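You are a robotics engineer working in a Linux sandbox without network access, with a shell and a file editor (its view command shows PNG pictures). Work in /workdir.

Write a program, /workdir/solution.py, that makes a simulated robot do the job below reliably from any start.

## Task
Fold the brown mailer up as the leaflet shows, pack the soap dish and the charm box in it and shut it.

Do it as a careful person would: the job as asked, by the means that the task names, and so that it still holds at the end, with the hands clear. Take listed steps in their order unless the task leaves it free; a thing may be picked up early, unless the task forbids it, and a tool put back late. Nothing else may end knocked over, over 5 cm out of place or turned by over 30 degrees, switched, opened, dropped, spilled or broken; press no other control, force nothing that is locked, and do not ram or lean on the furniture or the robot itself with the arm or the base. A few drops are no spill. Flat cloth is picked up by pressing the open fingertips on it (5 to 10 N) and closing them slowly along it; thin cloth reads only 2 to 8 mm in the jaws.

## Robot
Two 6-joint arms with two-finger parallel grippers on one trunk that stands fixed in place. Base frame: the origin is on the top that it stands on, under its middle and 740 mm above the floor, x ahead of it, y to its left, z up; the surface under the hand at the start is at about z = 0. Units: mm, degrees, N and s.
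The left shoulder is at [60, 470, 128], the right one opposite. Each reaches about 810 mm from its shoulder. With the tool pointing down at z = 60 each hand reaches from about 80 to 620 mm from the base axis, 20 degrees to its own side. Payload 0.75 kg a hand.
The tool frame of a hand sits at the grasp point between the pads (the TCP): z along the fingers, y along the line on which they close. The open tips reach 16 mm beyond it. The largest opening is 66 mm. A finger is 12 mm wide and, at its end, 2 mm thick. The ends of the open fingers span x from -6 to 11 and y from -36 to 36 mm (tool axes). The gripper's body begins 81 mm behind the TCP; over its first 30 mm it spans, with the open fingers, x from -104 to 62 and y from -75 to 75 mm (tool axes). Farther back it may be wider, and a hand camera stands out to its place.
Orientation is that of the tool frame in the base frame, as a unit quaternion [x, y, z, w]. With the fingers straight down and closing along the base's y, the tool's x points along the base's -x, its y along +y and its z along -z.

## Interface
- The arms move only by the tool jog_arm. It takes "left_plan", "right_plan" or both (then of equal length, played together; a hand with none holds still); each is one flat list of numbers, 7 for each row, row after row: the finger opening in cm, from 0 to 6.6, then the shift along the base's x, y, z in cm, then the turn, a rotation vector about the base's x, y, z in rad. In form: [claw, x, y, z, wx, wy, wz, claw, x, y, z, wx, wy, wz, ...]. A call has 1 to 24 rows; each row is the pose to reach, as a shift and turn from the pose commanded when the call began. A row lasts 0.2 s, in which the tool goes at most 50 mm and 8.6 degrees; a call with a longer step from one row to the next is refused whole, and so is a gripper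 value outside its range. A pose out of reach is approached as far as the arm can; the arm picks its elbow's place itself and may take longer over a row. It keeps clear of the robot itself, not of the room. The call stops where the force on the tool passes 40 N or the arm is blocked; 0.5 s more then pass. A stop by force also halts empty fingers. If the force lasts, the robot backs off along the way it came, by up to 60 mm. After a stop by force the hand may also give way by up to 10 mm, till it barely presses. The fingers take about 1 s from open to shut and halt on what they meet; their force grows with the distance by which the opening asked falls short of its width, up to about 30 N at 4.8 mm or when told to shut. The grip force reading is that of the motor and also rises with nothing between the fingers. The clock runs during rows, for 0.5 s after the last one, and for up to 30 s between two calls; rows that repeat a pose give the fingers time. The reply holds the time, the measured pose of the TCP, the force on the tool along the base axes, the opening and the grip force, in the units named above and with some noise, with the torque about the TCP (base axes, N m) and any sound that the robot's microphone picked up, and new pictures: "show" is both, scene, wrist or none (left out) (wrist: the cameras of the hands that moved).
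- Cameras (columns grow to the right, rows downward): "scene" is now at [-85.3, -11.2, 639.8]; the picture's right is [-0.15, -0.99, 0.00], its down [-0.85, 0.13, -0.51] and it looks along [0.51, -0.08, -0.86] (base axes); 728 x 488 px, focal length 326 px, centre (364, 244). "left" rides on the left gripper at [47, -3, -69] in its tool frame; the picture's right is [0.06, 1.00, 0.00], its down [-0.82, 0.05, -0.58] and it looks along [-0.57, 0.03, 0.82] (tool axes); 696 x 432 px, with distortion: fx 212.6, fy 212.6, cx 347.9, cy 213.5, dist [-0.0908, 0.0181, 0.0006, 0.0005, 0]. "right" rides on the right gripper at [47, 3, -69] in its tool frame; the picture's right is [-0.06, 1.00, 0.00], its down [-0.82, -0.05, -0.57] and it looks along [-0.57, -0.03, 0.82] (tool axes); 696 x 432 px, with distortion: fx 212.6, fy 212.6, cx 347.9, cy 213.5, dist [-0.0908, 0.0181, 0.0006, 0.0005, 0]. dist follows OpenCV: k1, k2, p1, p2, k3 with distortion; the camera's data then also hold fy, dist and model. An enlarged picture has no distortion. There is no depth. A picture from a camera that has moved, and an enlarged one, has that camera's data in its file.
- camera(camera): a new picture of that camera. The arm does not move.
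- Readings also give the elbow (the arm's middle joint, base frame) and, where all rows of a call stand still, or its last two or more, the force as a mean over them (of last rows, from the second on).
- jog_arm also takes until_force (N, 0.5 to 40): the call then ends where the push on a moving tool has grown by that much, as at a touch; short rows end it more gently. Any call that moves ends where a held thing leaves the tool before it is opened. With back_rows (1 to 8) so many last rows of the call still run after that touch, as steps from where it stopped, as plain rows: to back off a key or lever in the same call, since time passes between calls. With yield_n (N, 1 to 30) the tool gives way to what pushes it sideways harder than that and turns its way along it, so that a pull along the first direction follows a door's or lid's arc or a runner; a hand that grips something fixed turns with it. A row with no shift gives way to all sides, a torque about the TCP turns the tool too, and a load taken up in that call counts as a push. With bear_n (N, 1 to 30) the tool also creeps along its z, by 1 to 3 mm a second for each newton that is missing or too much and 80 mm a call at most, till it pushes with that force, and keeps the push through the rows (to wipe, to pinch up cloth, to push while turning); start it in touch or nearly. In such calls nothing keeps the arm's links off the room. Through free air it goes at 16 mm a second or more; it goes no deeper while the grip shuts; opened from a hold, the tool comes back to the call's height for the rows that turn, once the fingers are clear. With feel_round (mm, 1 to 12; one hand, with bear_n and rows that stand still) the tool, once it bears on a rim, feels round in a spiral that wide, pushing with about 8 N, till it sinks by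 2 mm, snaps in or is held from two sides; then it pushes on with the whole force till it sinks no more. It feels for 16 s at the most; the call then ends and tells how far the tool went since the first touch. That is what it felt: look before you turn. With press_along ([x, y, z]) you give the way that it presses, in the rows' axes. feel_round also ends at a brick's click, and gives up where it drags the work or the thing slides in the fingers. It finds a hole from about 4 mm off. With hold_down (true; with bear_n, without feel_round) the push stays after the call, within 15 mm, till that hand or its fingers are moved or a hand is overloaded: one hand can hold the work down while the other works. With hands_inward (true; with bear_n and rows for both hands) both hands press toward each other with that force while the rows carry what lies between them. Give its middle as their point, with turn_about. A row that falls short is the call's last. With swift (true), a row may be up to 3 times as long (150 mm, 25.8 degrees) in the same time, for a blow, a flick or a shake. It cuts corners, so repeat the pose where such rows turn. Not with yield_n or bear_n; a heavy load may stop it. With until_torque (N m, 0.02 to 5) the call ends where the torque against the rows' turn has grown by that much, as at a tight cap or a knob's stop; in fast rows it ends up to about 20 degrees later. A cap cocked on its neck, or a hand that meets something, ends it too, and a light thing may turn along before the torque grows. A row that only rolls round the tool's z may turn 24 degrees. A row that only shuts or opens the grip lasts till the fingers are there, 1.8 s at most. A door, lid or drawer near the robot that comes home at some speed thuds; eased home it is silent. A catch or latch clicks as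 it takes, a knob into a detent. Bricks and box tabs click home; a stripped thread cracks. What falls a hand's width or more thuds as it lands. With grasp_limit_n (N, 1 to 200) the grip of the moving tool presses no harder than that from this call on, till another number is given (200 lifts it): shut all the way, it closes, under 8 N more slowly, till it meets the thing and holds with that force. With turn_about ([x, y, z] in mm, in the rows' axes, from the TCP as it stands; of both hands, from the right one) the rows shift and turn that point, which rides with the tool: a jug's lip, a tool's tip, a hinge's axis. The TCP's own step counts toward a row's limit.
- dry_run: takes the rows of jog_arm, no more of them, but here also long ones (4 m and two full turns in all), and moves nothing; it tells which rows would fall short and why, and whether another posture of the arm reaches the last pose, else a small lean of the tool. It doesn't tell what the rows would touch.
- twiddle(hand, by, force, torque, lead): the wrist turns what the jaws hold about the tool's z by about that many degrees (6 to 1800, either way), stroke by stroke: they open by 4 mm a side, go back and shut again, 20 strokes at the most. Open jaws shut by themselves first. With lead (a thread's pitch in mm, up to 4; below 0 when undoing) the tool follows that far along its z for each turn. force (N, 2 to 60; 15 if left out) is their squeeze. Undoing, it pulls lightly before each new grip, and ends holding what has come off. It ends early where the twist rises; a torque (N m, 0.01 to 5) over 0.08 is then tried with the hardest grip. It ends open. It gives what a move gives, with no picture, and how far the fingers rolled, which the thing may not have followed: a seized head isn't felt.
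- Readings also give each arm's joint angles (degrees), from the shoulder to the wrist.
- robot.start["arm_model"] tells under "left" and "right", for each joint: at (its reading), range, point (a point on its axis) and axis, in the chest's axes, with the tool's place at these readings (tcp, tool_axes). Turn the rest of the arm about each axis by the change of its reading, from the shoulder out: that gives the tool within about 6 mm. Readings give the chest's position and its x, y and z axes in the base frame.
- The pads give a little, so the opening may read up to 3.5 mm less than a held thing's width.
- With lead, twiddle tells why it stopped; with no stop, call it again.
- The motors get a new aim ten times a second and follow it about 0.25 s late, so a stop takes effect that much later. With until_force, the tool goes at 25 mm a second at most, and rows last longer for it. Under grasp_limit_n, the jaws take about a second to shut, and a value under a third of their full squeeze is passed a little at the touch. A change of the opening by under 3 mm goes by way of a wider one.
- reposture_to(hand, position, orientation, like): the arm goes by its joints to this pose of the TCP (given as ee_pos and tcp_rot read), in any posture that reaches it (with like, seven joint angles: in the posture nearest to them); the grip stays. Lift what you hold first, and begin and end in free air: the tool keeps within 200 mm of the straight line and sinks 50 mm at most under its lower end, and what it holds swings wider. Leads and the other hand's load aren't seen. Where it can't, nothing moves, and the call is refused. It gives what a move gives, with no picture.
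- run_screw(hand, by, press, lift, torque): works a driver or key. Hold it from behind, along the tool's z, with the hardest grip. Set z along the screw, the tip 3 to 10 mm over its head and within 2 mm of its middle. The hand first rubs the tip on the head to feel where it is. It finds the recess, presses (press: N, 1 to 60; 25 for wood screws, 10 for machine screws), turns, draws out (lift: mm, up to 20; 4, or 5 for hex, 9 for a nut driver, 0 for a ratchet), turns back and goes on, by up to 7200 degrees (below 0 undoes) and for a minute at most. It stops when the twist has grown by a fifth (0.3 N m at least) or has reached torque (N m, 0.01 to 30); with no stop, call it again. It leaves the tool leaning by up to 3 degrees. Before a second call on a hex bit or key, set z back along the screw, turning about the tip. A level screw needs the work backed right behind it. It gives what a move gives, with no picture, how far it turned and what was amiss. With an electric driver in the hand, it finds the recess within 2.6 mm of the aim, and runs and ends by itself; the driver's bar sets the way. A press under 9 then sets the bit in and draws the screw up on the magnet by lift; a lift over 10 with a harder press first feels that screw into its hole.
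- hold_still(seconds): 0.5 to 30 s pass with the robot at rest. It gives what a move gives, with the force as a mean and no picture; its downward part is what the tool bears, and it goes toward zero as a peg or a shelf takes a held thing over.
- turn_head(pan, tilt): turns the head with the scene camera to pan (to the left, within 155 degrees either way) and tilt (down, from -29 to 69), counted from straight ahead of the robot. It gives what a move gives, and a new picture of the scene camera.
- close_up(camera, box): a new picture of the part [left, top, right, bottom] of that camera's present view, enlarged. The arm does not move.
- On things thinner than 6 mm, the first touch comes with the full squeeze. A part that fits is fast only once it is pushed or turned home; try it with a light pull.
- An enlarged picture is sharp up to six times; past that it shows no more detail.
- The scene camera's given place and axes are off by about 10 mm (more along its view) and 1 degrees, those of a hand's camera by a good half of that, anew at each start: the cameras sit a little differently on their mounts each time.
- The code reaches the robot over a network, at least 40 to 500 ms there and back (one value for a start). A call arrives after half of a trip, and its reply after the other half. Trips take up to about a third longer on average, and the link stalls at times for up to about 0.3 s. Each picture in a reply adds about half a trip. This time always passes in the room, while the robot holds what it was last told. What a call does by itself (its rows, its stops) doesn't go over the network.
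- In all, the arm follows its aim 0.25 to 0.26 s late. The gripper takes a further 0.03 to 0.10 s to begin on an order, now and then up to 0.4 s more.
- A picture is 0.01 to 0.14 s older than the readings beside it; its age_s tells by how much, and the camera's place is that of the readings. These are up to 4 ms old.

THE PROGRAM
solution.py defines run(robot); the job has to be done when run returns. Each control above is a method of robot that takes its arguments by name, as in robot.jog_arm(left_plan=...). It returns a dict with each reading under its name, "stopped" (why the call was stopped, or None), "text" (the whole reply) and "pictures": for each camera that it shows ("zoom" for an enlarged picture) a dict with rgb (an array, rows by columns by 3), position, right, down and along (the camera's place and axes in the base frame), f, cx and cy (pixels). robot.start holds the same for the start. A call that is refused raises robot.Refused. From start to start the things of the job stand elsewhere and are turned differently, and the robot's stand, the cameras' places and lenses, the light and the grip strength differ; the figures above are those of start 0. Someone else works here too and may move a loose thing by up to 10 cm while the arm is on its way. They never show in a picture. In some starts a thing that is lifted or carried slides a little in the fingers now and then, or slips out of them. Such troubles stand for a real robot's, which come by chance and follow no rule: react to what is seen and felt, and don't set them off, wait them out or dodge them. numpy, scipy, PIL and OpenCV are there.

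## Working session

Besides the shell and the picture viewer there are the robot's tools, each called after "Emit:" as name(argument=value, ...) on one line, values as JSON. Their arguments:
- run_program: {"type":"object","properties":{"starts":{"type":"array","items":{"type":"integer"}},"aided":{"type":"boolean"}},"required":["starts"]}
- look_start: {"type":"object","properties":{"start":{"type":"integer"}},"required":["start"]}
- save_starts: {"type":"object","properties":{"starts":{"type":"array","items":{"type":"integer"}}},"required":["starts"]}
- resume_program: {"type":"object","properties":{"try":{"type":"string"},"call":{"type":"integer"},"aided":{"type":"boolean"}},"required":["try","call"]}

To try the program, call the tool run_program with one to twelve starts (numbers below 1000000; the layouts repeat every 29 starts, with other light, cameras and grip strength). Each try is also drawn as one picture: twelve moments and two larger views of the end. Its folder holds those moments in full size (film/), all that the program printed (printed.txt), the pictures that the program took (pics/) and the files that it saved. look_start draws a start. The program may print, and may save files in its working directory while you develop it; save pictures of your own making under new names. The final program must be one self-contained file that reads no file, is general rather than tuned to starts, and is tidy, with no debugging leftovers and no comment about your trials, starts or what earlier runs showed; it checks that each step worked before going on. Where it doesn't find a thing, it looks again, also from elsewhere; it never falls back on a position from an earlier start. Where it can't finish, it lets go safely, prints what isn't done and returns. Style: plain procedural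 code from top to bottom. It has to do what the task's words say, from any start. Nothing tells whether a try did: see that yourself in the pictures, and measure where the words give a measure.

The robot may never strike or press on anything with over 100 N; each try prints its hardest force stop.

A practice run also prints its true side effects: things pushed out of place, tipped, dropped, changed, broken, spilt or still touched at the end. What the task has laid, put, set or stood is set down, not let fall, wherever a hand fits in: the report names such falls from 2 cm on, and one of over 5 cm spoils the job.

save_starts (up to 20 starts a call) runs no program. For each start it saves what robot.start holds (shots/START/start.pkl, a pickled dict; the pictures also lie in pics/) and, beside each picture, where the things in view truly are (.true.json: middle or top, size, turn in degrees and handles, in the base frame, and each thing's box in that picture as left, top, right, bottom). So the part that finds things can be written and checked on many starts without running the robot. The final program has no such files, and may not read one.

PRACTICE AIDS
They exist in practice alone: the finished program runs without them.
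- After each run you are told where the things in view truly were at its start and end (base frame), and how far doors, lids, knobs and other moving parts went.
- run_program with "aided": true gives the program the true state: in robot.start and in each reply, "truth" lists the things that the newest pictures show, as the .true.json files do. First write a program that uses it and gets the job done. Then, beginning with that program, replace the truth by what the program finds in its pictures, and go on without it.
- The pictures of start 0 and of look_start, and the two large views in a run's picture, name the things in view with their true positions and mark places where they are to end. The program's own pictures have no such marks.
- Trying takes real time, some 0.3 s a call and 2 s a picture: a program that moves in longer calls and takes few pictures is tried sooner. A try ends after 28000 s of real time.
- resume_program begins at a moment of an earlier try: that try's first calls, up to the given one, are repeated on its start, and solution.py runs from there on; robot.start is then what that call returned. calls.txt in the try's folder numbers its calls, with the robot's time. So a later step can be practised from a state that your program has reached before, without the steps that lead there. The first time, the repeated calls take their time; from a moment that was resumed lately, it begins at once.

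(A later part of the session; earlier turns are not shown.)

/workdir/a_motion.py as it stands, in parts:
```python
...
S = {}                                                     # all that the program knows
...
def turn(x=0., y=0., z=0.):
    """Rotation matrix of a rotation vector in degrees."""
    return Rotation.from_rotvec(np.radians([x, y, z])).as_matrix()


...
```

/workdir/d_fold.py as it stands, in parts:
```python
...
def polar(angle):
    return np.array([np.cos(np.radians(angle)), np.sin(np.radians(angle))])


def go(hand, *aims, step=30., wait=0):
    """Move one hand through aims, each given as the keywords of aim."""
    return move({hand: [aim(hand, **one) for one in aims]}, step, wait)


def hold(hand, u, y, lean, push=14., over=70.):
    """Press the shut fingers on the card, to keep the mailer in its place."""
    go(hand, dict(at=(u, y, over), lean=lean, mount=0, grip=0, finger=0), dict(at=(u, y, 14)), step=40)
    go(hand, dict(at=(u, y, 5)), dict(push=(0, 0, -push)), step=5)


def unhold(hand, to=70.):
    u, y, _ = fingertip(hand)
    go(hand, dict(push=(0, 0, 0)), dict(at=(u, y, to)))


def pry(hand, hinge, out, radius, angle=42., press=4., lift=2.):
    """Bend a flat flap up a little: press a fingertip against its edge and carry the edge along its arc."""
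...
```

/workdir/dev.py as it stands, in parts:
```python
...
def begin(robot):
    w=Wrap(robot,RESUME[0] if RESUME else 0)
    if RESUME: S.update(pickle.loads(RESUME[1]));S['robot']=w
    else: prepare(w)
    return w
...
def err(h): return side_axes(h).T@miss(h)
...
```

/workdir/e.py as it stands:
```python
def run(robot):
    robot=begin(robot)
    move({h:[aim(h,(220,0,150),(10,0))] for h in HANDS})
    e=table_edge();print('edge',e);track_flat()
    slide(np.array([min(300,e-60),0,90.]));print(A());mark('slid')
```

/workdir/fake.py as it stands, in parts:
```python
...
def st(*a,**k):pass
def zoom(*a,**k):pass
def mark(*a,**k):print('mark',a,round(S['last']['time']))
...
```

```bash
cd /workdir; ls; cat a_motion.py; cat d_fold.py; cat dev.py; cat mk.py
```

```text
a_motion.py
b_vision.py
c_find.py
d_fold.py
dev.py
e.py
fake.py
fit1.py
fit2.py
fit3.py
last.sh
lib.py
lib0.py
m.py
mk.py
pics
rect0.py
runs
shots
solution.py
start0
t1.py
t2.py
t3.py
t4.py
t5.py
t6.py
t7.py
t8.py
v
import numpy as np
import cv2
from scipy.ndimage import map_coordinates
from scipy.spatial import cKDTree
from scipy.spatial.transform import Rotation

HANDS = ('left', 'right')
SHOULDER = {'left': np.array([60., 470., 128.]), 'right': np.array([60., -470., 128.])}
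STIFFNESS = np.array([43., 265., 227., 78., 37., 10.4])    # of the joints, N m/rad
SAG = np.array([0., .43, .45, 0., .1, 0.])                 # of the joints under their own weight, degrees
STICK = np.array([.28, .48, .48, .12, .15, .33])           # how far friction keeps them behind, degrees
DOWN = np.diag([-1., 1., -1.])
TIP = np.array([2.5, 0., 16.])                             # from the TCP to the middle of the fingertips
SPREAD = np.array([0., .515, 0.])                          # from there to a fingertip, for each mm of opening
S = {}                                                     # all that the program knows


class Trouble(Exception):
    """A step could not be done."""


# ---------------------------------------------------------------- arm model

def turn(x=0., y=0., z=0.):
    """Rotation matrix of a rotation vector in degrees."""
    return Rotation.from_rotvec(np.radians([x, y, z])).as_matrix()


def wrap(angle):
    return (angle + 180.) % 360. - 180.


def inverse(hand, p, R):
    """Joint angles that put the TCP at p, R."""
    w = p - 199.8 * R[:, 2] - SHOULDER[hand]
    r, d, upper = np.hypot(w[0], w[1]), np.linalg.norm(w), np.hypot(59.55, 300.)
    crank = np.arctan2(59.55, 300.)
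    elbow = np.arccos(np.clip((d * d - upper ** 2 - 9e4) / (600. * upper), -1, 1)) + crank
    lift = np.arctan2(r, w[2]) - np.arccos(np.clip((upper ** 2 + d * d - 9e4) / (2 * upper * d), -1, 1)) - crank
    q = np.degrees([np.arctan2(w[1], w[0]), lift, elbow])
    Q = (turn(z=q[0]) @ turn(y=q[1] + q[2])).T @ R
    wrist = [np.arctan2(Q[1, 2], Q[0, 2]), np.arccos(np.clip(Q[2, 2], -1, 1)), np.arctan2(Q[2, 1], -Q[2, 0])]
    return np.r_[q, np.degrees(wrist)]


def forward(hand, q):
    """Place and axes of the TCP, and the Jacobian there (m, rad)."""
    waist = turn(z=q[0])
    upper = waist @ turn(y=q[1])
    fore = upper @ turn(y=q[2])
    rolled = fore @ turn(z=q[3])
    R = rolled @ turn(y=q[4]) @ turn(z=q[5])
    shoulder = SHOULDER[hand]
    elbow = shoulder + upper @ [59.55, 0., 300.]
    wrist = elbow + 300. * fore[:, 2]
    p = wrist + 199.8 * R[:, 2]
    axes = np.array([waist[:, 2], waist[:, 1], waist[:, 1], fore[:, 2], rolled[:, 1], R[:, 2]])
    points = np.array([shoulder, shoulder, elbow, wrist, wrist, wrist])
    return p, R, np.vstack([np.cross(axes, p - points).T / 1000., axes.T])


def joints(hand):
    """Joint angles as the motors read them."""
    r = S['last']
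    return inverse(hand, np.array(r[hand + '_ee_pos']), Rotation.from_quat(r[hand + '_tcp_rot']).as_matrix())


def true_pose(hand, q, errors):
    """Where the tool truly is. errors: of the six joints, of the shoulder's place, and of the camera's seat."""
    p, R, _ = forward(hand, q + errors[:6])
    return p + errors[6:9], R


def reading(hand):
    return true_pose(hand, joints(hand), S[hand]['errors'])


def axes_of(aim):
    """Tool axes of an aim: rolled about the vertical, then swung away from it."""
    return turn(*aim['swing']) @ turn(z=aim['roll']) @ DOWN


def lever(aim):
    """From the TCP to the fingertip that the aim is about."""
    return axes_of(aim) @ (TIP + SPREAD * aim['finger'] * aim['grip'])


def adopt(hand):
    """Take the measured pose as the aim."""
    (p, R), q, arm = reading(hand), joints(hand), S[hand]
    axis = np.cross([0., 0., -1.], R[:, 2])
    swing = np.degrees(axis / max(np.linalg.norm(axis), 1e-9) * np.arccos(np.clip(-R[2, 2], -1, 1)))
    flat = turn(*-swing) @ R @ DOWN
    guess = q[0] - q[5] - q[3] * np.cos(np.radians(q[4]))
    roll = guess + wrap(np.degrees(np.arctan2(flat[1, 0], flat[0, 0])) - guess)
    grip = arm['aim']['grip'] if 'aim' in arm else min(66., S['last'][hand + '_width'])
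    arm.update(aim=dict(at=p + R @ TIP, swing=swing, roll=roll, grip=grip, finger=0, push=np.zeros(3)), q=q)


def resync(hand):
    """After a stop, the robot holds the measured pose."""
    adopt(hand)
    S[hand].update(way=np.zeros(6), sent=forward(hand, joints(hand) - S[hand]['sag'])[:2])


def joints_for(hand, aim):
    errors = S[hand]['errors']
    return inverse(hand, aim['at'] - lever(aim) - errors[6:9], axes_of(aim)) - errors[:6]


def command(hand, aim):
    """The pose to command so that the soft, sticky joints come to the aim and push as asked."""
    arm, q = S[hand], joints_for(hand, aim)
    arm['way'] = np.clip(arm['way'] + wrap(q - arm['q']) / .15, -1, 1)
    arm['q'] = q
    torque = forward(hand, q)[2].T @ np.r_[aim['push'], np.cross(lever(aim) / 1000., aim['push'])]
    return forward(hand, q - arm['sag'] + STICK * arm['way'] + np.degrees(torque / STIFFNESS))[:2]


def send(rows):
    """Play rows of (place, axes, opening) for both hands. False if a call was stopped."""
    for first in range(0, len(rows['left']), 24):
        plans = {}
        for hand in HANDS:
            p0, R0 = S[hand]['sent']
            plans[hand + '_plan'] = [float(v) for p, R, grip in rows[hand][first:first + 24] for v in
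                                     (grip / 10, *(p - p0) / 10, *Rotation.from_matrix(R @ R0.T).as_rotvec())]
        S['last'] = S['robot'].jog_arm(**plans)
        if S['last']['stopped'] or 'short' in S['last']['text']:
            extra(S['last'])
            for hand in HANDS:
                resync(hand)
            return False
        for hand in HANDS:
            S[hand]['sent'] = rows[hand][first:first + 24][-1][:2]
    return True


def move(paths, step=30., wait=0):
    """Move along lists of aims, one list a hand, played side by side. step is in mm a row."""
    rows = {hand: [] for hand in HANDS}
    for k in range(max(len(path) for path in paths.values())):
        legs, count = {}, 1
        for hand in HANDS:
            old = dict(S[hand]['aim'])
            new = {**old, **(paths[hand][k] if k < len(paths.get(hand, ())) else {})}
            shift = lever({**old, 'finger': new['finger']}) - lever(old)
            old.update(at=old['at'] + shift, finger=new['finger'])
            if k >= len(paths.get(hand, ())) or 'at' not in paths[hand][k]:
                new['at'] = old['at']
            angle = np.linalg.norm(new['swing'] - old['swing']) + abs(new['roll'] - old['roll'])
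            count = max(count, np.linalg.norm(new['at'] - old['at']) / step, angle / 6.,
                        np.linalg.norm(new['push'] - old['push']) / 3., abs(new['grip'] - old['grip']) / 12.)
            legs[hand] = old, new
        count = int(np.ceil(count))
        for hand, (old, new) in legs.items():
            for i in range(1, count + 1):
                aim = {key: old[key] + (new[key] - old[key]) * i / count for key in new}
                rows[hand].append((*command(hand, aim), aim['grip']))
            S[hand]['aim'] = new
    for hand in HANDS:
        rows[hand] += rows[hand][-1:] * wait
    return send(rows)


def settle(*hands, within=1.2):
    """Bring hands that are in free air closer to their aims, by learning how their joints sag here."""
    for _ in range(2):
        off = [hand for hand in hands if np.linalg.norm(miss(hand)) > within]
        for hand in off:
            arm = S[hand]
            error = np.clip(wrap(joints(hand) - arm['q']), -1.5, 1.5)
            arm['sag'] = arm['sag'] + error
            arm['way'] = np.where(abs(error) > .08, -np.sign(error), arm['way'])
        if off:
            move({hand: [{}] for hand in off}, wait=1)


def miss(hand):
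    """From the aim to where the aimed fingertip is."""
    (p, R), now = reading(hand), S[hand]['aim']
    return p + R @ (TIP + SPREAD * now['finger'] * now['grip']) - now['at']


# ---------------------------------------------------------------- aims in the mailer's frame

def side(hand):
    """+1 for the hand on the mailer's +x side, -1 for the other."""
    return 1 if (turn(z=S['yaw'])[1, 0] > 0) == (hand == 'left') else -1


def side_axes(hand):
    """Columns: outward to this hand's side, toward the lid, up."""
    return turn(z=S['yaw']) * [side(hand), 1, 1]


def aim(hand, at=None, lean=None, mount=None, grip=None, finger=None, push=None):
    """An aim in the hand's side axes, from the middle of the mailer's floor.

    lean: degrees that the hand leans outward and toward the lid. mount: the way that the tool's -x points,
    0 inward, 90 to the lid, -90 to the front. finger: +1 or -1 to aim with the finger that lies toward the lid
    or the front at mount 0 (inward or outward at mount -90), 0 for the middle. push: the force to exert.
    """
    M, out = side_axes(hand), {}
    handed = side(hand)
    if at is not None:
        out['at'] = S['centre'] + M @ at
    if lean is not None:
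        out['swing'] = np.cross([0., 0., 1.], M @ [lean[0], lean[1], 0.])
    if mount is not None:
        natural = -90. if hand == 'left' else 90.
        out['roll'] = natural + wrap(S['yaw'] + 90. + 90. * handed - natural) - handed * mount
    if grip is not None:
        out['grip'] = float(grip)
    if finger is not None:
        out['finger'] = -handed * finger
    if push is not None:
        out['push'] = M @ push
    return out


def fingertip(hand):
    """Where the readings put the aimed fingertip, in the hand's side axes."""
    p, R = reading(hand)
    offset = TIP + SPREAD * S[hand]['aim']['finger'] * S['last'][hand + '_width']
    return side_axes(hand).T @ (p + R @ offset - S['centre'])


def force(hand):
    return side_axes(hand).T @ S['last'][hand + '_wrist_force']
# ---------------------------------------------------------------- folding

def other(hand):
    return HANDS[1 - HANDS.index(hand)]


def polar(angle):
    return np.array([np.cos(np.radians(angle)), np.sin(np.radians(angle))])


def go(hand, *aims, step=30., wait=0):
    """Move one hand through aims, each given as the keywords of aim."""
    return move({hand: [aim(hand, **one) for one in aims]}, step, wait)


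def hold(hand, u, y, lean, push=14., over=70.):
    """Press the shut fingers on the card, to keep the mailer in its place."""
    go(hand, dict(at=(u, y, over), lean=lean, mount=0, grip=0, finger=0), dict(at=(u, y, 14)), step=40)
    go(hand, dict(at=(u, y, 5)), dict(push=(0, 0, -push)), step=5)


def unhold(hand, to=70.):
    u, y, _ = fingertip(hand)
    go(hand, dict(push=(0, 0, 0)), dict(at=(u, y, to)))


def pry(hand, hinge, out, radius, angle=42., press=4., lift=2.):
    """Bend a flat flap up a little: press a fingertip against its edge and carry the edge along its arc."""
    out, up = np.array([*out, 0.]), np.array([0., 0., 1.])
    root = np.array([*hinge, 2.])
    before = root + (radius + 7) * out
    go(hand, dict(at=before + 8 * up), step=40)
    settle(hand)
    go(hand, dict(at=before, push=-2 * up), dict(at=root + radius * out), dict(push=-press * out - up), step=4)
    st('edge')
    arc = []
    for a in np.linspace(0, angle, 5)[1:]:
        c, s = polar(a)
        along, across = c * out + s * up, c * up - s * out
        arc.append(dict(at=root + radius * along - up, push=lift * across - press * along))
    go(hand, *arc, step=6)
    st('arc')
    go(hand, dict(at=root + (radius + 8) * along, push=(0, 0, 0)), dict(at=before + 30 * up), dict(at=before + 3 * up))


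def slide(goal):
    """Drag the blank to a pose, with a fingertip of each hand pressed on it."""
    for _ in range(4):
        start = pose_now()
        change = np.r_[goal[:2] - start[:2], wrap(goal[2] - start[2])]
        if np.hypot(*change[:2]) < 7 and abs(change[2]) < 3:
            return
        move({hand: [aim(hand, (115, 0, 60), (20, 0), 0, 0, 0), aim(hand, (115, 0, 13))] for hand in HANDS}, step=40)
        move({hand: [aim(hand, (115, 0, 4.5), push=(0, 0, -5))] for hand in HANDS}, step=5)
        st('down')
        paths = {hand: [] for hand in HANDS}
        for part in (.25, .5, .75, 1.):
            set_frame(start + part * change)
            for hand in HANDS:
                one = aim(hand, (115, 0, 4.5), (20, 0), 0)
                one['push'] = np.r_[1.5 * change[:2] / max(np.hypot(*change[:2]), 10), -5.]
                paths[hand].append(one)
        move(paths, step=12)
        st('slid')
        move({hand: [aim(hand, push=(0, 0, 0)), aim(hand, (125, 0, 30)), aim(hand, (190, 40, 110))] for hand in HANDS})
        track_flat(within=60)
import pickle
np.set_printoptions(precision=1,suppress=True,linewidth=200)
class Wrap:
    def __init__(s,robot,n): s.r=robot;s.start=robot.start;s.Refused=robot.Refused;s.n=n;s.states={}
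    def __getattr__(s,k):
        def f(**kw):
            s.n+=1
            return getattr(s.r,k)(**kw)
        return f
def mark(tag=''):
    w=S['robot'];w.states[w.n]=pickle.dumps({a:({x:y for x,y in b.items() if x!='pictures'} if a=='last' else b) for a,b in S.items() if a!='robot'})
    pickle.dump(w.states,open('states.pkl','wb'));print('MARK',w.n,tag,'t',S['last']['time'])
def begin(robot):
    w=Wrap(robot,RESUME[0] if RESUME else 0)
    if RESUME: S.update(pickle.loads(RESUME[1]));S['robot']=w
    else: prepare(w)
    return w
def extra(r):
    print('   |',' | '.join(l for l in r['text'].split('\n') if not l.startswith(('left_','right_','time','chest','head','truth','left j','right j','stops so')))[:400])
def A(r=None):
    r=r or S['robot'].camera(camera='scene');o={t['name'][13:]:t['now'] for t in r.get('truth',[]) if 'now' in t}
    m=[(*map(int,t['centre']),t['yaw'],t['tilt']) for t in r.get('truth',[]) if t['name']=='brown mailer']
    return ' '.join(''.join(w[0] for w in k.split())+('g' if 'wing' in k else '')+'=%.0f'%v for k,v in sorted(o.items()) if abs(v)>1.5)+' '+str(m)
def st(tag='',look=True):
    print(' ',tag,*[f"{h[0]}{fingertip(h)} F{force(h)}" for h in HANDS],A() if look else '')
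def err(h): return side_axes(h).T@miss(h)
def show_q(h,**k): print('   q',h,joints_for(h,{**S[h]['aim'],**aim(h,**k)}))
def zoom(P=(0,0,30),w=200):
    c=S['robot'].camera(camera='scene')['pictures']['scene'];u,v=project(c,view_of(c),S['centre']+turn(z=S['yaw'])@P)[0]
    return S['robot'].close_up(camera='scene',box=[int(u-w/2),int(v-w*.4),int(u+w/2),int(v+w*.4)])
_command=command
WARN={}
def command(hand,aim):
    q0=S[hand]['q'];r=_command(hand,aim);q=S[hand]['q'];w=[]
    if q[4]<11: w.append('singular')
    if not(-102<q[1]<68 and 6<q[2]<174 and abs(q[3])<165 and q[4]<123 and abs(q[5])<168): w.append('limit')
    if abs(q-q0).max()>25: w.append('jump')
    if w:
        key=(hand,tuple(w),tuple(np.round(aim['at']/40)))
        if key not in WARN: WARN[key]=1;print('   WARN',hand,w,q.round(0),'at',side_axes(hand).T@(aim['at']-S['centre']))
    return r
import sys,pickle,glob
res=None
if len(sys.argv)>1:
    d=glob.glob(f'runs/{int(sys.argv[1]):03d}_*')[0];n=int(sys.argv[2]);res=(n,pickle.load(open(d+'/states.pkl','rb'))[n])
open('solution.py','w').write(f'RESUME={res!r}\n'+''.join(open(f).read()+'\n\n' for f in sorted(glob.glob('[a-d]_*.py'))+['dev.py','e.py']))
```

```bash
cd /workdir; cat b_vision.py; cat c_find.py; cat fake.py; cat e.py; tail -60 runs/032_start16/solution.py
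```

```text
# ---------------------------------------------------------------- pictures

CARD = 3.
EAR = [(85., 60.), (133., 60.), (137.6, 64.5), (137.6, 98.3), (112.5, 111.8), (87., 113.6)]
SIDE = [(85., 58.2), (148.3, 58.2), (149.3, 53.8), (211.5, 50.4), (211.5, 40.5), (214.6, 38.5), (214.6, 20.8),
        (211.5, 18.8)]
LID = [(85., 116.), (78., 116.), (78., 118.7), (86., 119.8), (93.5, 123.5), (102., 130.3), (110., 139.), (119., 151.5),
       (127., 164.8), (127., 201.), (78., 218.), (78., 224.5), (72.5, 227.), (72.5, 257.5), (70., 267.5),
       (62.5, 275.), (52.5, 277.5), (0., 277.5)]
HALF = ([(0., -105.), (6., -106.5), (9.5, -110.), (11., -116.), (85., -116.)] + [(x, -y) for x, y in EAR[::-1] + SIDE]
        + SIDE[::-1] + EAR + LID)
SLOT = np.array([(79.5, 17.9), (84.3, 17.9), (84.3, 41.5), (79.5, 41.5)])


def outline_lines():
    """Points along the flat blank's edges, and the outward normal at each."""
    shapes = [np.array(HALF + [(-x, y) for x, y in HALF[-2:0:-1]])]
    shapes += [(SLOT * [a, b])[::-a * b] for a in (1, -1) for b in (1, -1)]
    points, normals = [], []
    for shape in shapes:
        for a, b in zip(shape, np.roll(shape, -1, 0)):
            count = int(np.linalg.norm(b - a) * 2) + 1
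            points += list(np.linspace(a, b, 2 * count + 1)[1::2])
            normals += [np.array([b[1] - a[1], a[0] - b[0]]) / np.linalg.norm(b - a)] * count
    return cKDTree(points), np.array(normals)


OUTLINE, NORMALS = outline_lines()
NEAREST = OUTLINE.query(np.mgrid[-400:400, -400:400].transpose(1, 2, 0))[1]


def off_outline(points):
    """Signed distance of points in the mailer's frame from the flat blank's outline; negative inside."""
    cell = np.clip(np.rint(points).astype(int) + 400, 0, 799)
    k = NEAREST[cell[..., 0], cell[..., 1]]
    gap = points - OUTLINE.data[k]
    across, whole = np.sum(gap * NORMALS[k], -1), np.linalg.norm(gap, axis=-1)
    return np.where(whole > abs(across) + 1.5, np.sign(across) * whole, across)


def view_of(picture):
    """Place and axes (right, down, along) that a picture's camera is said to have."""
    axes = np.array([picture['right'], picture['down'], picture['along']], float).T
    return np.array(picture['position'], float), Rotation.from_matrix(axes).as_matrix()


def lens(picture):
    K = np.array([[picture['f'], 0, picture['cx']], [0, picture.get('fy', picture['f']), picture['cy']], [0, 0, 1.]])
    return K, np.array(picture.get('dist', np.zeros(5)), float)


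def rays(picture, pixels):
    """Directions, in the camera's axes, in which pixels look."""
    flat = cv2.undistortPoints(np.array(pixels, float).reshape(-1, 1, 2), *lens(picture)).reshape(-1, 2)
    return np.c_[flat, np.ones(len(flat))]


def project(picture, view, points):
    local = (np.reshape(points, (-1, 3)) - view[0]) @ view[1]
    local[:, 2] = np.maximum(local[:, 2], 1.)
    return cv2.projectPoints(local, np.zeros(3), np.zeros(3), *lens(picture))[0].reshape(-1, 2)


def on_level(view, directions, z):
    """Where rays meet the level plane at height z."""
    d = directions @ view[1].T
    return view[0] + d * ((z - view[0][2]) / np.minimum(d[:, 2], -.02))[:, None]


def grey_gains(rgb):
    """Gains that turn the table, the coolest of the large light areas, into a middle grey."""
    light = cv2.blur(rgb, (5, 5)).reshape(-1, 3).astype(float)
    light = light[light.min(1) > .65 * np.percentile(light.min(1), 90)]
    order = np.argsort(light[:, 0] / light[:, 2])
    return np.float32(165 / np.median(light[order[len(order) // 10:len(order) * 2 // 5]], 0))


def card_mask(rgb):
    """Pixels of the colour of brown card."""
    r, g, b = np.moveaxis(cv2.GaussianBlur(rgb.astype(np.float32), (0, 0), .8), 2, 0)
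    return (r - b > .19 * r) & (r > 70) & (g - b > .35 * (r - b)) & (g - b < .85 * (r - b))


def card_edges(rgb):
    """Points on the edges of brown card, to a part of a pixel, but none along the robot's dark parts."""
    warm = cv2.GaussianBlur(rgb[..., 0].astype(np.float32) - rgb[..., 2], (0, 0), .9)
    gx, gy = cv2.Scharr(warm, cv2.CV_32F, 1, 0) / 32, cv2.Scharr(warm, cv2.CV_32F, 0, 1) / 32
    size = np.hypot(gx, gy)
    dark = cv2.morphologyEx(np.uint8(rgb.max(2) < 80), cv2.MORPH_OPEN, np.ones((7, 7)))
    v, u = np.nonzero((size > 5) & (cv2.dilate(dark, np.ones((9, 9))) == 0))
    at, inward = np.c_[u, v], np.c_[gx[v, u], gy[v, u]] / size[v, u, None]

    def sample(image, k):
        return map_coordinates(image, (at + k * inward).T[::-1], order=1)
    before, peak, after = sample(size, -1), size[v, u], sample(size, 1)
    card = np.float32(card_mask(rgb))
    keep = (peak >= before) & (peak > after) & (sample(card, 2.5) > .9) & (sample(card, -2.5) < .6)
    shift = (after - before) / np.maximum(4 * peak - 2 * before - 2 * after, 1e-6)
    return (at + shift[:, None] * inward)[keep]


def to_mailer(points, pose):
    """Base-frame points in the frame of a mailer that lies at pose (x, y, yaw)."""
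    return (points - [pose[0], pose[1], 0.]) @ turn(z=pose[2])


def nudged(view, change):
    """A camera's view shifted (mm) and turned (degrees) along its own axes."""
    return view[0] + view[1] @ change[:3], view[1] @ turn(*change[3:6])


def outline_misses(directions, view, pose):
    """How far the edge points are seen from the blank's outline, as angles in thousandths."""
    points = on_level(view, directions, CARD)
    reach = np.linalg.norm(points - view[0], axis=1)
    return 1000 * off_outline(to_mailer(points, pose)[:, :2]) / reach * np.sqrt(np.minimum(view[0][2] / reach * 1.5, 1))


def robust_fit(misses, start, spread, scales):
    """Least squares that ignores misses far over the scale, with a prior of this spread about zero."""
    x = np.array(start, float)
    for scale in scales:
        for _ in range(4):
            r = misses(x)
            J = np.array([misses(x + 1e-7 * s * e) - r for s, e in zip(spread, np.eye(len(x)))]).T / 1e-7
            w = 1 / (1 + (r / scale) ** 2) ** 2 / scale ** 2 / 4
            H = (J.T * w) @ J + np.eye(len(x))
            x -= spread * np.linalg.solve(H, (J.T * w) @ r + x / spread)
    return x
# ---------------------------------------------------------------- finding the blank, and the arms' errors

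def picture_of(camera):
    """A new picture, with the camera's colour cast taken out."""
    picture = S['robot'].camera(camera=camera)['pictures'][camera]
    gains = S.setdefault(camera + ' gains', grey_gains(picture['rgb']))
    return {**picture, 'rgb': picture['rgb'] * gains}


def from_above(picture, view, image, z, middle, cells, cell):
    """An image of the picture's size, laid on the level z: rows run along y and columns along x."""
    x, y = np.meshgrid(*[m + (np.arange(cells) - cells // 2) * cell for m in middle])
    points = np.c_[x.ravel(), y.ravel(), np.full(x.size, z)]
    pixels = np.float32(project(picture, view, points))
    local = (points - view[0]) @ view[1]
    pixels[np.hypot(local[:, 0], local[:, 1]) > 2 * local[:, 2]] = -9
    return cv2.remap(image, pixels.reshape(cells, cells, 2), None, cv2.INTER_LINEAR)


def rough_pose(picture, view, middle, reach, yaws):
    """The pose, within reach of middle, at which the blank best covers the brown of a picture."""
    half, cell = 75, 4.
    cells = 2 * (half + int(reach / cell)) + 1
    brown = np.float32(card_mask(picture['rgb']))
    seen = from_above(picture, view, brown - (picture['rgb'].min(2) > 90) * (1 - brown), CARD, middle, cells, cell)
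    grid = np.dstack(np.meshgrid(*[(np.arange(2 * half + 1) - half) * cell] * 2))
    best = (-np.inf,)
    for yaw in yaws:
        off = off_outline(grid @ turn(z=yaw)[:2, :2])
        match = cv2.matchTemplate(seen, np.float32((off < 0) * 2. - (off < 30)), cv2.TM_CCORR)
        row, column = np.unravel_index(match.argmax(), match.shape)
        best = max(best, (match.max(), *(middle + (np.array([column, row]) - len(match) // 2) * cell), yaw))
    return np.array(best[1:])


def edge_rays(picture, view, pose, within):
    """Rays to those edges of card that lie near the blank's outline."""
    directions = rays(picture, card_edges(picture['rgb']))
    near = abs(off_outline(to_mailer(on_level(view, directions, CARD), pose)[:, :2])) < within
    return directions[near][::max(1, near.sum() // 300)]


def blank_in(picture):
    """The flat blank's pose and the scene camera's error, or None."""
    view = view_of(picture)
    rough = rough_pose(picture, view, np.array([170., 0.]), 260, range(-180, 180, 3))
    directions = edge_rays(picture, view, rough, 20)
    if len(directions) < 150:
        return None

    def misses(x):
        return outline_misses(directions, nudged(view, x), rough + x[6:])
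    x = robust_fit(misses, np.zeros(9), np.array([8, 8, 14, 1, 1, 1, 30, 30, 10.]), (20, 10, 5, 3, 2))
    return (rough + x[6:], x[:6]) if np.mean(abs(misses(x)) < 4) > .6 else None


def seat_of(hand):
    """Where the hand's camera is said to sit, in the tool's frame."""
    start = S['robot'].start
    p, R = np.array(start[hand + '_ee_pos']), Rotation.from_quat(start[hand + '_tcp_rot']).as_matrix()
    place, axes = view_of(start['pictures'][hand])
    return R.T @ (place - p), R.T @ axes


def joints_in(hand, picture):
    """Joint angles at which a hand's picture was taken."""
    (place, axes), seat = view_of(picture), S[hand]['seat']
    return inverse(hand, place - axes @ seat[1].T @ seat[0], axes @ seat[1].T)


def hand_view(hand, q, errors):
    (p, R), seat = true_pose(hand, q, errors), nudged(S[hand]['seat'], errors[9:])
    return p + R @ seat[0], R @ seat[1]


def look(camera):
    """A new picture, and where its camera truly is."""
    picture = picture_of(camera)
    if camera == 'scene':
        return picture, nudged(view_of(picture), S['scene error'])
    return picture, hand_view(camera, joints_in(camera, picture), S[camera]['errors'])


def tip_marks(pictures):
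    """For both open fingers, the column of the tip's innermost corner and the row of its topmost one."""
    bright = cv2.resize(np.max([p['rgb'].max(2) for p in pictures], 0)[140:230], None, fx=4, fy=4)
    dark = cv2.morphologyEx(np.uint8(bright < .58 * np.median(bright[:, 1240:1540])), cv2.MORPH_OPEN, np.ones((3, 3)))
    marks = []
    for first, inner in ((920, np.max), (1400, np.min)):
        rows, columns = np.nonzero(dark[:, first:first + 460])
        marks += [(inner(columns) + first - 1.5) / 4, (rows.min() - 1.5) / 4 + 140] if len(rows) else [np.nan] * 2
    return np.array(marks)


def arm_errors(hand, pictures, pose):
    """Fit an arm's errors to its camera's pictures of the flat blank and of its own fingertips."""
    spread = np.array([2., 2, 2, 2, 2, 3, 20, 20, 2, 4, 4, 4, .7, .7, .7])
    corners = np.array([TIP + [x, y, 0.] for y in (-34., 34.) for x in (-4.9, 4.9)])
    marks, views, errors = tip_marks(pictures), [], np.zeros(15)

    def misses(x):
        tips = project(pictures[0], nudged(S[hand]['seat'], x[9:]), corners)[range(4), [0, 1, 0, 1]] - marks
        tips = np.nan_to_num([(tips[0] + tips[2]) / 2, tips[1], tips[3]])
        return np.concatenate([np.repeat(tips, 50)]
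                              + [outline_misses(d, hand_view(hand, q, x), pose) for q, d in views])
    for picture in pictures:
        q = joints_in(hand, picture)
        views.append((q, edge_rays(picture, hand_view(hand, q, errors), pose, 15 if views else 60)))
        errors = robust_fit(misses, errors, spread, (20, 8) if views[1:] else (120, 60, 30, 15, 8))
    errors = robust_fit(misses, errors, spread, (5, 3))
    return errors, np.mean(abs(misses(errors)) < 6)


def set_frame(pose):
    S['centre'], S['yaw'] = np.array([pose[0], pose[1], 0.]), pose[2]


def pose_now():
    return np.array([*S['centre'][:2], S['yaw']])


def find_blank():
    """Find the flat blank with the scene camera, turning the head if need be."""
    for pan, tilt in ((0, 66), (-20, 66), (20, 66), (0, 52)):
        S['robot'].turn_head(pan=pan, tilt=tilt)
        picture = picture_of('scene')
        found = blank_in(picture)
        if found:
            return picture, found[0]
    raise Trouble('the flat mailer was not found')


def survey():
    """Find the blank, and learn from pictures of it how far the arms and cameras are off."""
    set_frame((210., 0., 90.))
    move({hand: [aim(hand, (220, 0, 200), (0, 0), 0, 66, 0)] for hand in HANDS}, step=40)
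    for _ in range(3):
        scene, pose = find_blank()
        set_frame((210., np.clip(pose[1], -70, 70), 90.))
        pictures = {hand: [] for hand in HANDS}
        for at, lean, mount in (((200, 0, 190), (0, 0), 0), ((150, 60, 90), (25, 0), -70), ((130, 80, 65), (20, 25), 0),
                                ((150, 0, 110), (10, 0), 0), ((130, -70, 80), (10, -10), 70),
                                ((115, 0, 60), (40, 0), 0)):
            move({hand: [aim(hand, at, lean, mount)] for hand in HANDS}, step=40, wait=2)
            for hand in HANDS:
                pictures[hand].append(picture_of(hand))
        fits = {hand: arm_errors(hand, pictures[hand], pose) for hand in HANDS}
        print(pose, fits)
        if min(share for _, share in fits.values()) > .75:
            break
        move({hand: [aim(hand, (220, 0, 200), (0, 0), 0)] for hand in HANDS}, step=40)
    else:
        raise Trouble('the hand cameras could not be matched to the mailer')
    shift = np.r_[np.mean([errors[6:8] for errors, _ in fits.values()], 0), 0.]
    for hand in HANDS:
        S[hand]['errors'] = fits[hand][0] - np.r_[np.zeros(6), shift, np.zeros(6)]
        adopt(hand)
    view, error = view_of(scene), blank_in(scene)[1]
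    S['scene error'] = error - np.r_[shift @ view[1], 0., 0., 0.]
    set_frame(pose - shift)


def prepare(robot):
    S.update(robot=robot, last=robot.start)
    for hand in HANDS:
        S[hand] = dict(errors=np.zeros(15), seat=seat_of(hand), sag=SAG)
        resync(hand)
        S[hand]['sent'] = reading(hand)[0] + [0., 0., 7.4], DOWN


def table_edge():
    """How far ahead the table reaches."""
    picture, view = look('scene')
    level = from_above(picture, view, picture['rgb'].max(2), 0., (350., 0.), 151, 3.)
    dark = np.nonzero(np.percentile(level, 70, axis=0) < 110)[0]
    return 350. + 3 * (dark[0] - 75) if len(dark) else np.inf


def track_flat(keep=lambda x, y: np.ones(len(x), bool), within=12.):
    """Bring the mailer's pose up to date from the edges of those of its parts that still lie flat."""
    picture, view = look('scene')
    pose = pose_now()
    if within > 20:
        pose = rough_pose(picture, view, pose[:2], within, pose[2] + np.arange(-30, 31, 2))
    directions = rays(picture, card_edges(picture['rgb']))
    x, y, _ = points = to_mailer(on_level(view, directions, CARD), pose).T
    directions = directions[keep(x, y) & (abs(off_outline(points[:2].T)) < 12)]
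    change = robust_fit(lambda c: outline_misses(directions, view, pose + c), np.zeros(3), np.array([15, 15, 6.]),
                        (12, 6, 3, 1.5))
    good = np.sum(abs(outline_misses(directions, view, pose + change)) < 2)
    print('   track', pose + change, pose + change - pose_now(), good, len(directions))
    if good > 40:
        set_frame(pose + change)
    return good > 40
# offline joint-limit check: python3 fake.py [x y yaw]
import sys,pickle,io,contextlib
src=open('solution.py').read();exec(compile(src,'solution.py','exec'))
class Fake:
    Refused=Exception
    def __init__(s): s.start=pickle.load(open('shots/16/start.pkl','rb'));s.t=0
    def jog_arm(s,**k):
        r=dict(S['last']);r['stopped']=None;r['text']='';r['time']=r['time']+len(k['left_plan'])/35+.8
        for h in HANDS:
            row=np.array(k[h+'_plan'][-7:]);p0,R0=S[h]['sent'];p=p0+row[1:4]*10;R=Rotation.from_rotvec(row[4:]).as_matrix()@R0
            q=inverse(h,p,R)+S[h]['sag']-STICK*S[h]['way'];p,R,_=forward(h,q)
            r[h+'_ee_pos']=p;r[h+'_tcp_rot']=Rotation.from_matrix(R).as_quat();r[h+'_width']=row[0]*10
        return r
def st(*a,**k):pass
def zoom(*a,**k):pass
def mark(*a,**k):print('mark',a,round(S['last']['time']))
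def A(*a):return ''
def settle(*a,**k):pass
def track(*a,**k):pass
run(Fake());print('time',S['last']['time'])
def run(robot):
    robot=begin(robot)
    move({h:[aim(h,(220,0,150),(10,0))] for h in HANDS})
    e=table_edge();print('edge',e);track_flat()
    slide(np.array([min(300,e-60),0,90.]));print(A());mark('slid')
class Wrap:
    def __init__(s,robot,n): s.r=robot;s.start=robot.start;s.Refused=robot.Refused;s.n=n;s.states={}
    def __getattr__(s,k):
        def f(**kw):
            s.n+=1
            return getattr(s.r,k)(**kw)
        return f
def mark(tag=''):
    w=S['robot'];w.states[w.n]=pickle.dumps({a:({x:y for x,y in b.items() if x!='pictures'} if a=='last' else b) for a,b in S.items() if a!='robot'})
    pickle.dump(w.states,open('states.pkl','wb'));print('MARK',w.n,tag,'t',S['last']['time'])
def begin(robot):
    w=Wrap(robot,RESUME[0] if RESUME else 0)
    if RESUME: S.update(pickle.loads(RESUME[1]));S['robot']=w
    else: prepare(w)
    return w
def extra(r):
    print('   |',' | '.join(l for l in r['text'].split('\n') if not l.startswith(('left_','right_','time','chest','head','truth','left j','right j','stops so')))[:400])
def A(r=None):
    r=r or S['robot'].camera(camera='scene');o={t['name'][13:]:t['now'] for t in r.get('truth',[]) if 'now' in t}
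    m=[(*map(int,t['centre']),t['yaw'],t['tilt']) for t in r.get('truth',[]) if t['name']=='brown mailer']
    return ' '.join(''.join(w[0] for w in k.split())+('g' if 'wing' in k else '')+'=%.0f'%v for k,v in sorted(o.items()) if abs(v)>1.5)+' '+str(m)
def st(tag='',look=True):
    print(' ',tag,*[f"{h[0]}{fingertip(h)} F{force(h)}" for h in HANDS],A() if look else '')
def err(h): return side_axes(h).T@miss(h)
def show_q(h,**k): print('   q',h,joints_for(h,{**S[h]['aim'],**aim(h,**k)}))
def zoom(P=(0,0,30),w=200):
    c=S['robot'].camera(camera='scene')['pictures']['scene'];u,v=project(c,view_of(c),S['centre']+turn(z=S['yaw'])@P)[0]
    return S['robot'].close_up(camera='scene',box=[int(u-w/2),int(v-w*.4),int(u+w/2),int(v+w*.4)])
_command=command
WARN={}
def command(hand,aim):
    q0=S[hand]['q'];r=_command(hand,aim);q=S[hand]['q'];w=[]
    if q[4]<11: w.append('singular')
    if not(-102<q[1]<68 and 6<q[2]<174 and abs(q[3])<165 and q[4]<123 and abs(q[5])<168): w.append('limit')
    if abs(q-q0).max()>25: w.append('jump')
    if w:
        key=(hand,tuple(w),tuple(np.round(aim['at']/40)))
        if key not in WARN: WARN[key]=1;print('   WARN',hand,w,q.round(0),'at',side_axes(hand).T@(aim['at']-S['centre']))
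    return r


def run(robot):
    robot=begin(robot)
    h,o='left','right'
    go(h,dict(at=(140,178,70),lean=(5,-22),mount=-90,grip=36,finger=-1))
    hold(o,35,130,(33,-28),10);st('hold')
    pry(h,(76.4,178),(1,0),50.6);st('pried')
    for w,d in((15,10),(30,13),(50,16),(70,20),(85,23)):
        c,s=polar(w);go(h,dict(at=(78+50.6*c,178,2+50.6*s-d)),step=12);st(w)
    go(h,dict(at=(78,178,28),lean=(0,-22),grip=0),wait=3);st('grip');print(S['last']['left_width'],S['last']['left_finger_force'])
    unhold(o);hold(o,25,-25,(35,-25));mark('gripped')
    for b,p in((15,0),(35,3),(60,10),(85,20),(105,30),(120,38),(130,44),(138,48)):
        c,s=polar(b);R=turn(z=p)[:2,:2];pin=np.array([56.5+59*c,2+59*s])+R@[57,38]
        ly=-22-.4*p;tip=pin+13*np.array([-np.sin(np.radians(ly)),-np.cos(np.radians(ly))])
        f=(1.4*b+1.3*(b-p))/59
        go(h,dict(at=(78,*tip),lean=(0,ly),push=(0,-f*s,f*c)),step=12);print(err(h),S['last']['left_width']);st(b)
        if b in(60,138):zoom((0,60,40),300)
    mark('over')
```

```bash
cd /workdir; ls runs/034_start16 runs/034_start16/pics | head -60; cat runs/034_start16/printed.txt | cut -c1-250; ls v; cat last.sh
```

```text
runs/034_start16:
calls.txt
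film
film.png
pics
printed.txt
solution.py
states.pkl

runs/034_start16/pics:
028_right.json
028_right.png
030_scene.json
030_scene.png
031_scene.json
031_scene.png
034_scene.json
034_scene.png
036_scene.json
036_scene.png
038_scene.json
038_scene.png
041_scene.json
041_scene.png
043_scene.json
043_scene.png
045_scene.json
045_scene.png
046_scene.json
046_scene.png
edge 365.0
   track [213.8 -17.2  88.3] [ 0.  -0.2 -0. ] 847 901
  down l[120.4   1.5   4.1] F[ 2.8 -0.3  9.2] r[117.3   1.    3.7] F[ 3.9 -0.2 12.9]  [(215, -18, 2, 88.0, 0)]
  slid l[117.5  -1.    4.1] F[1.9 3.3 6.8] r[114.4   3.7   4.4] F[ 3.4  4.8 11.2]  [(293, -1, 2, 90.0, 0)]
   track [292.7  -0.2  89.7] [-7.3 -0.2 -0.3] 597 639
  down l[118.    2.3   3.8] F[ 4.9  2.3 11.5] r[117.1   1.3   4.1] F[ 3.5  0.2 14.3]  [(294, -1, 2, 90.0, 0)]
  slid l[118.2   1.3   3.8] F[5.3 4.1 9.4] r[116.7   2.4   4.3] F[ 6.3  6.  12.5]  [(301, -1, 2, 90.0, 0)]
   track [300.2   0.1  89.6] [ 0.2  0.1 -0.4] 572 607
 [(302, -1, 2, 90.0, 0)]
MARK 39 slid t 51.8
027_start16.pkl
027_start28.pkl
a.png
b.png
c.png
rect0.png
d=$(ls -d runs/* | tail -1); echo $d
```

View /workdir/start0/pics/000_scene.png

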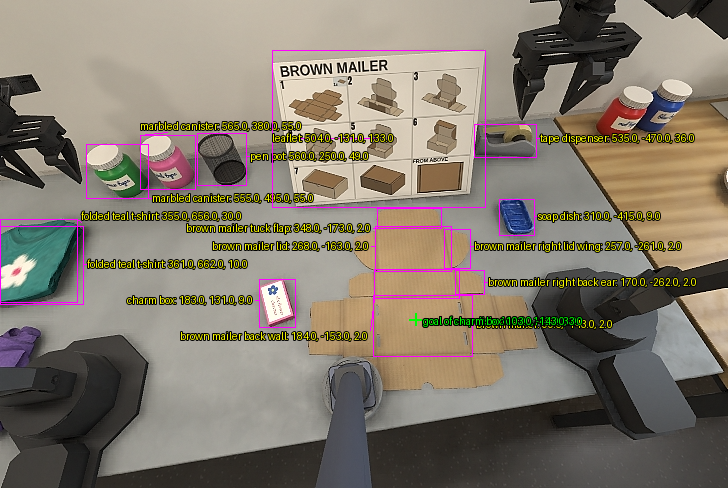

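View /workdir/runs/034_start16/pics/046_scene.png

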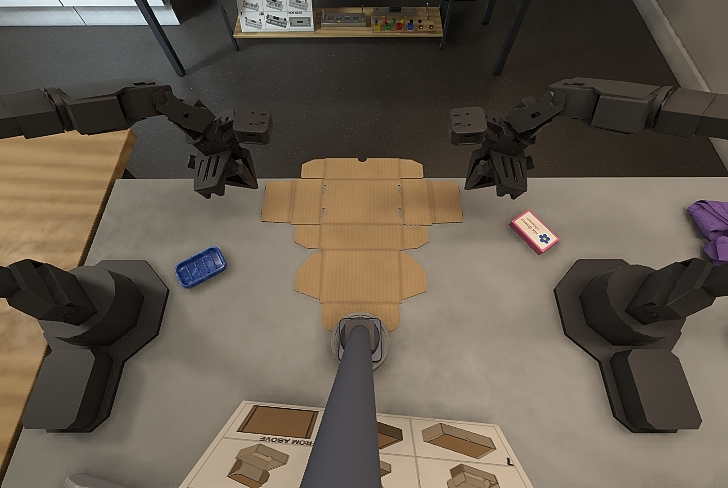

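```bash
cd /workdir; cat > e.py <<'E'
def run(robot):
    robot=begin(robot)
    h,o='left','right'
    go(h,dict(at=(140,178,70),lean=(5,-22),mount=-90,grip=36,finger=-1))
    hold(o,35,130,(33,-28),10);st('hold')
    pry(h,(76.4,178),(1,0),50.6);st('pried')
    for w,d in((15,10),(30,13),(50,16),(70,20),(90,23)):
        c,s=polar(w);go(h,dict(at=(76+(50.6-d)*c,178,2+(50.6-d)*s-3*c)),step=12);st(w)
    go(h,dict(at=(78,178,28),lean=(0,-22),grip=0),wait=3);st('grip');print(S['last']['left_width'],S['last']['left_finger_force'])
    zoom((60,170,20),150)
    unhold(o);hold(o,25,-25,(35,-25),10);mark('gripped')
    for b,p in((15,0),(35,3),(60,10),(85,20),(105,30),(120,38),(130,44),(138,48)):
        c,s=polar(b);R=turn(z=p)[:2,:2];pin=np.array([56.5+59*c,2+59*s])+R@[57,38]
        ly=-22-.4*p;tip=pin+13*np.array([-np.sin(np.radians(ly)),-np.cos(np.radians(ly))])
        f=(1.4*b+1.3*(b-p))/59
        go(h,dict(at=(78,*tip),lean=(0,ly),push=(0,-f*s,f*c)),step=12);print(err(h),S['last']['left_width']);st(b)
        if b in(60,138):zoom((0,60,40),300)
    mark('over')
E
python3 mk.py 34 39; python3 fake.py
```

```text
0.0 26.0
mark ('gripped',) 82
[-0.2 -0.7  0.6] 0.0
[-0.2 -3.7  1.1] 0.0
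[ 0.8 -9.3  0.9] 0.0
[  2.9 -14.7  -0.4] 0.0
[  4.7 -17.3  -2.2] 0.0
[  5.6 -17.6  -3.8] 0.0
[  5.8 -16.8  -4.9] 0.0
[  5.6 -15.6  -5.8] 0.0
mark ('over',) 92
time 92.39999999999996
```

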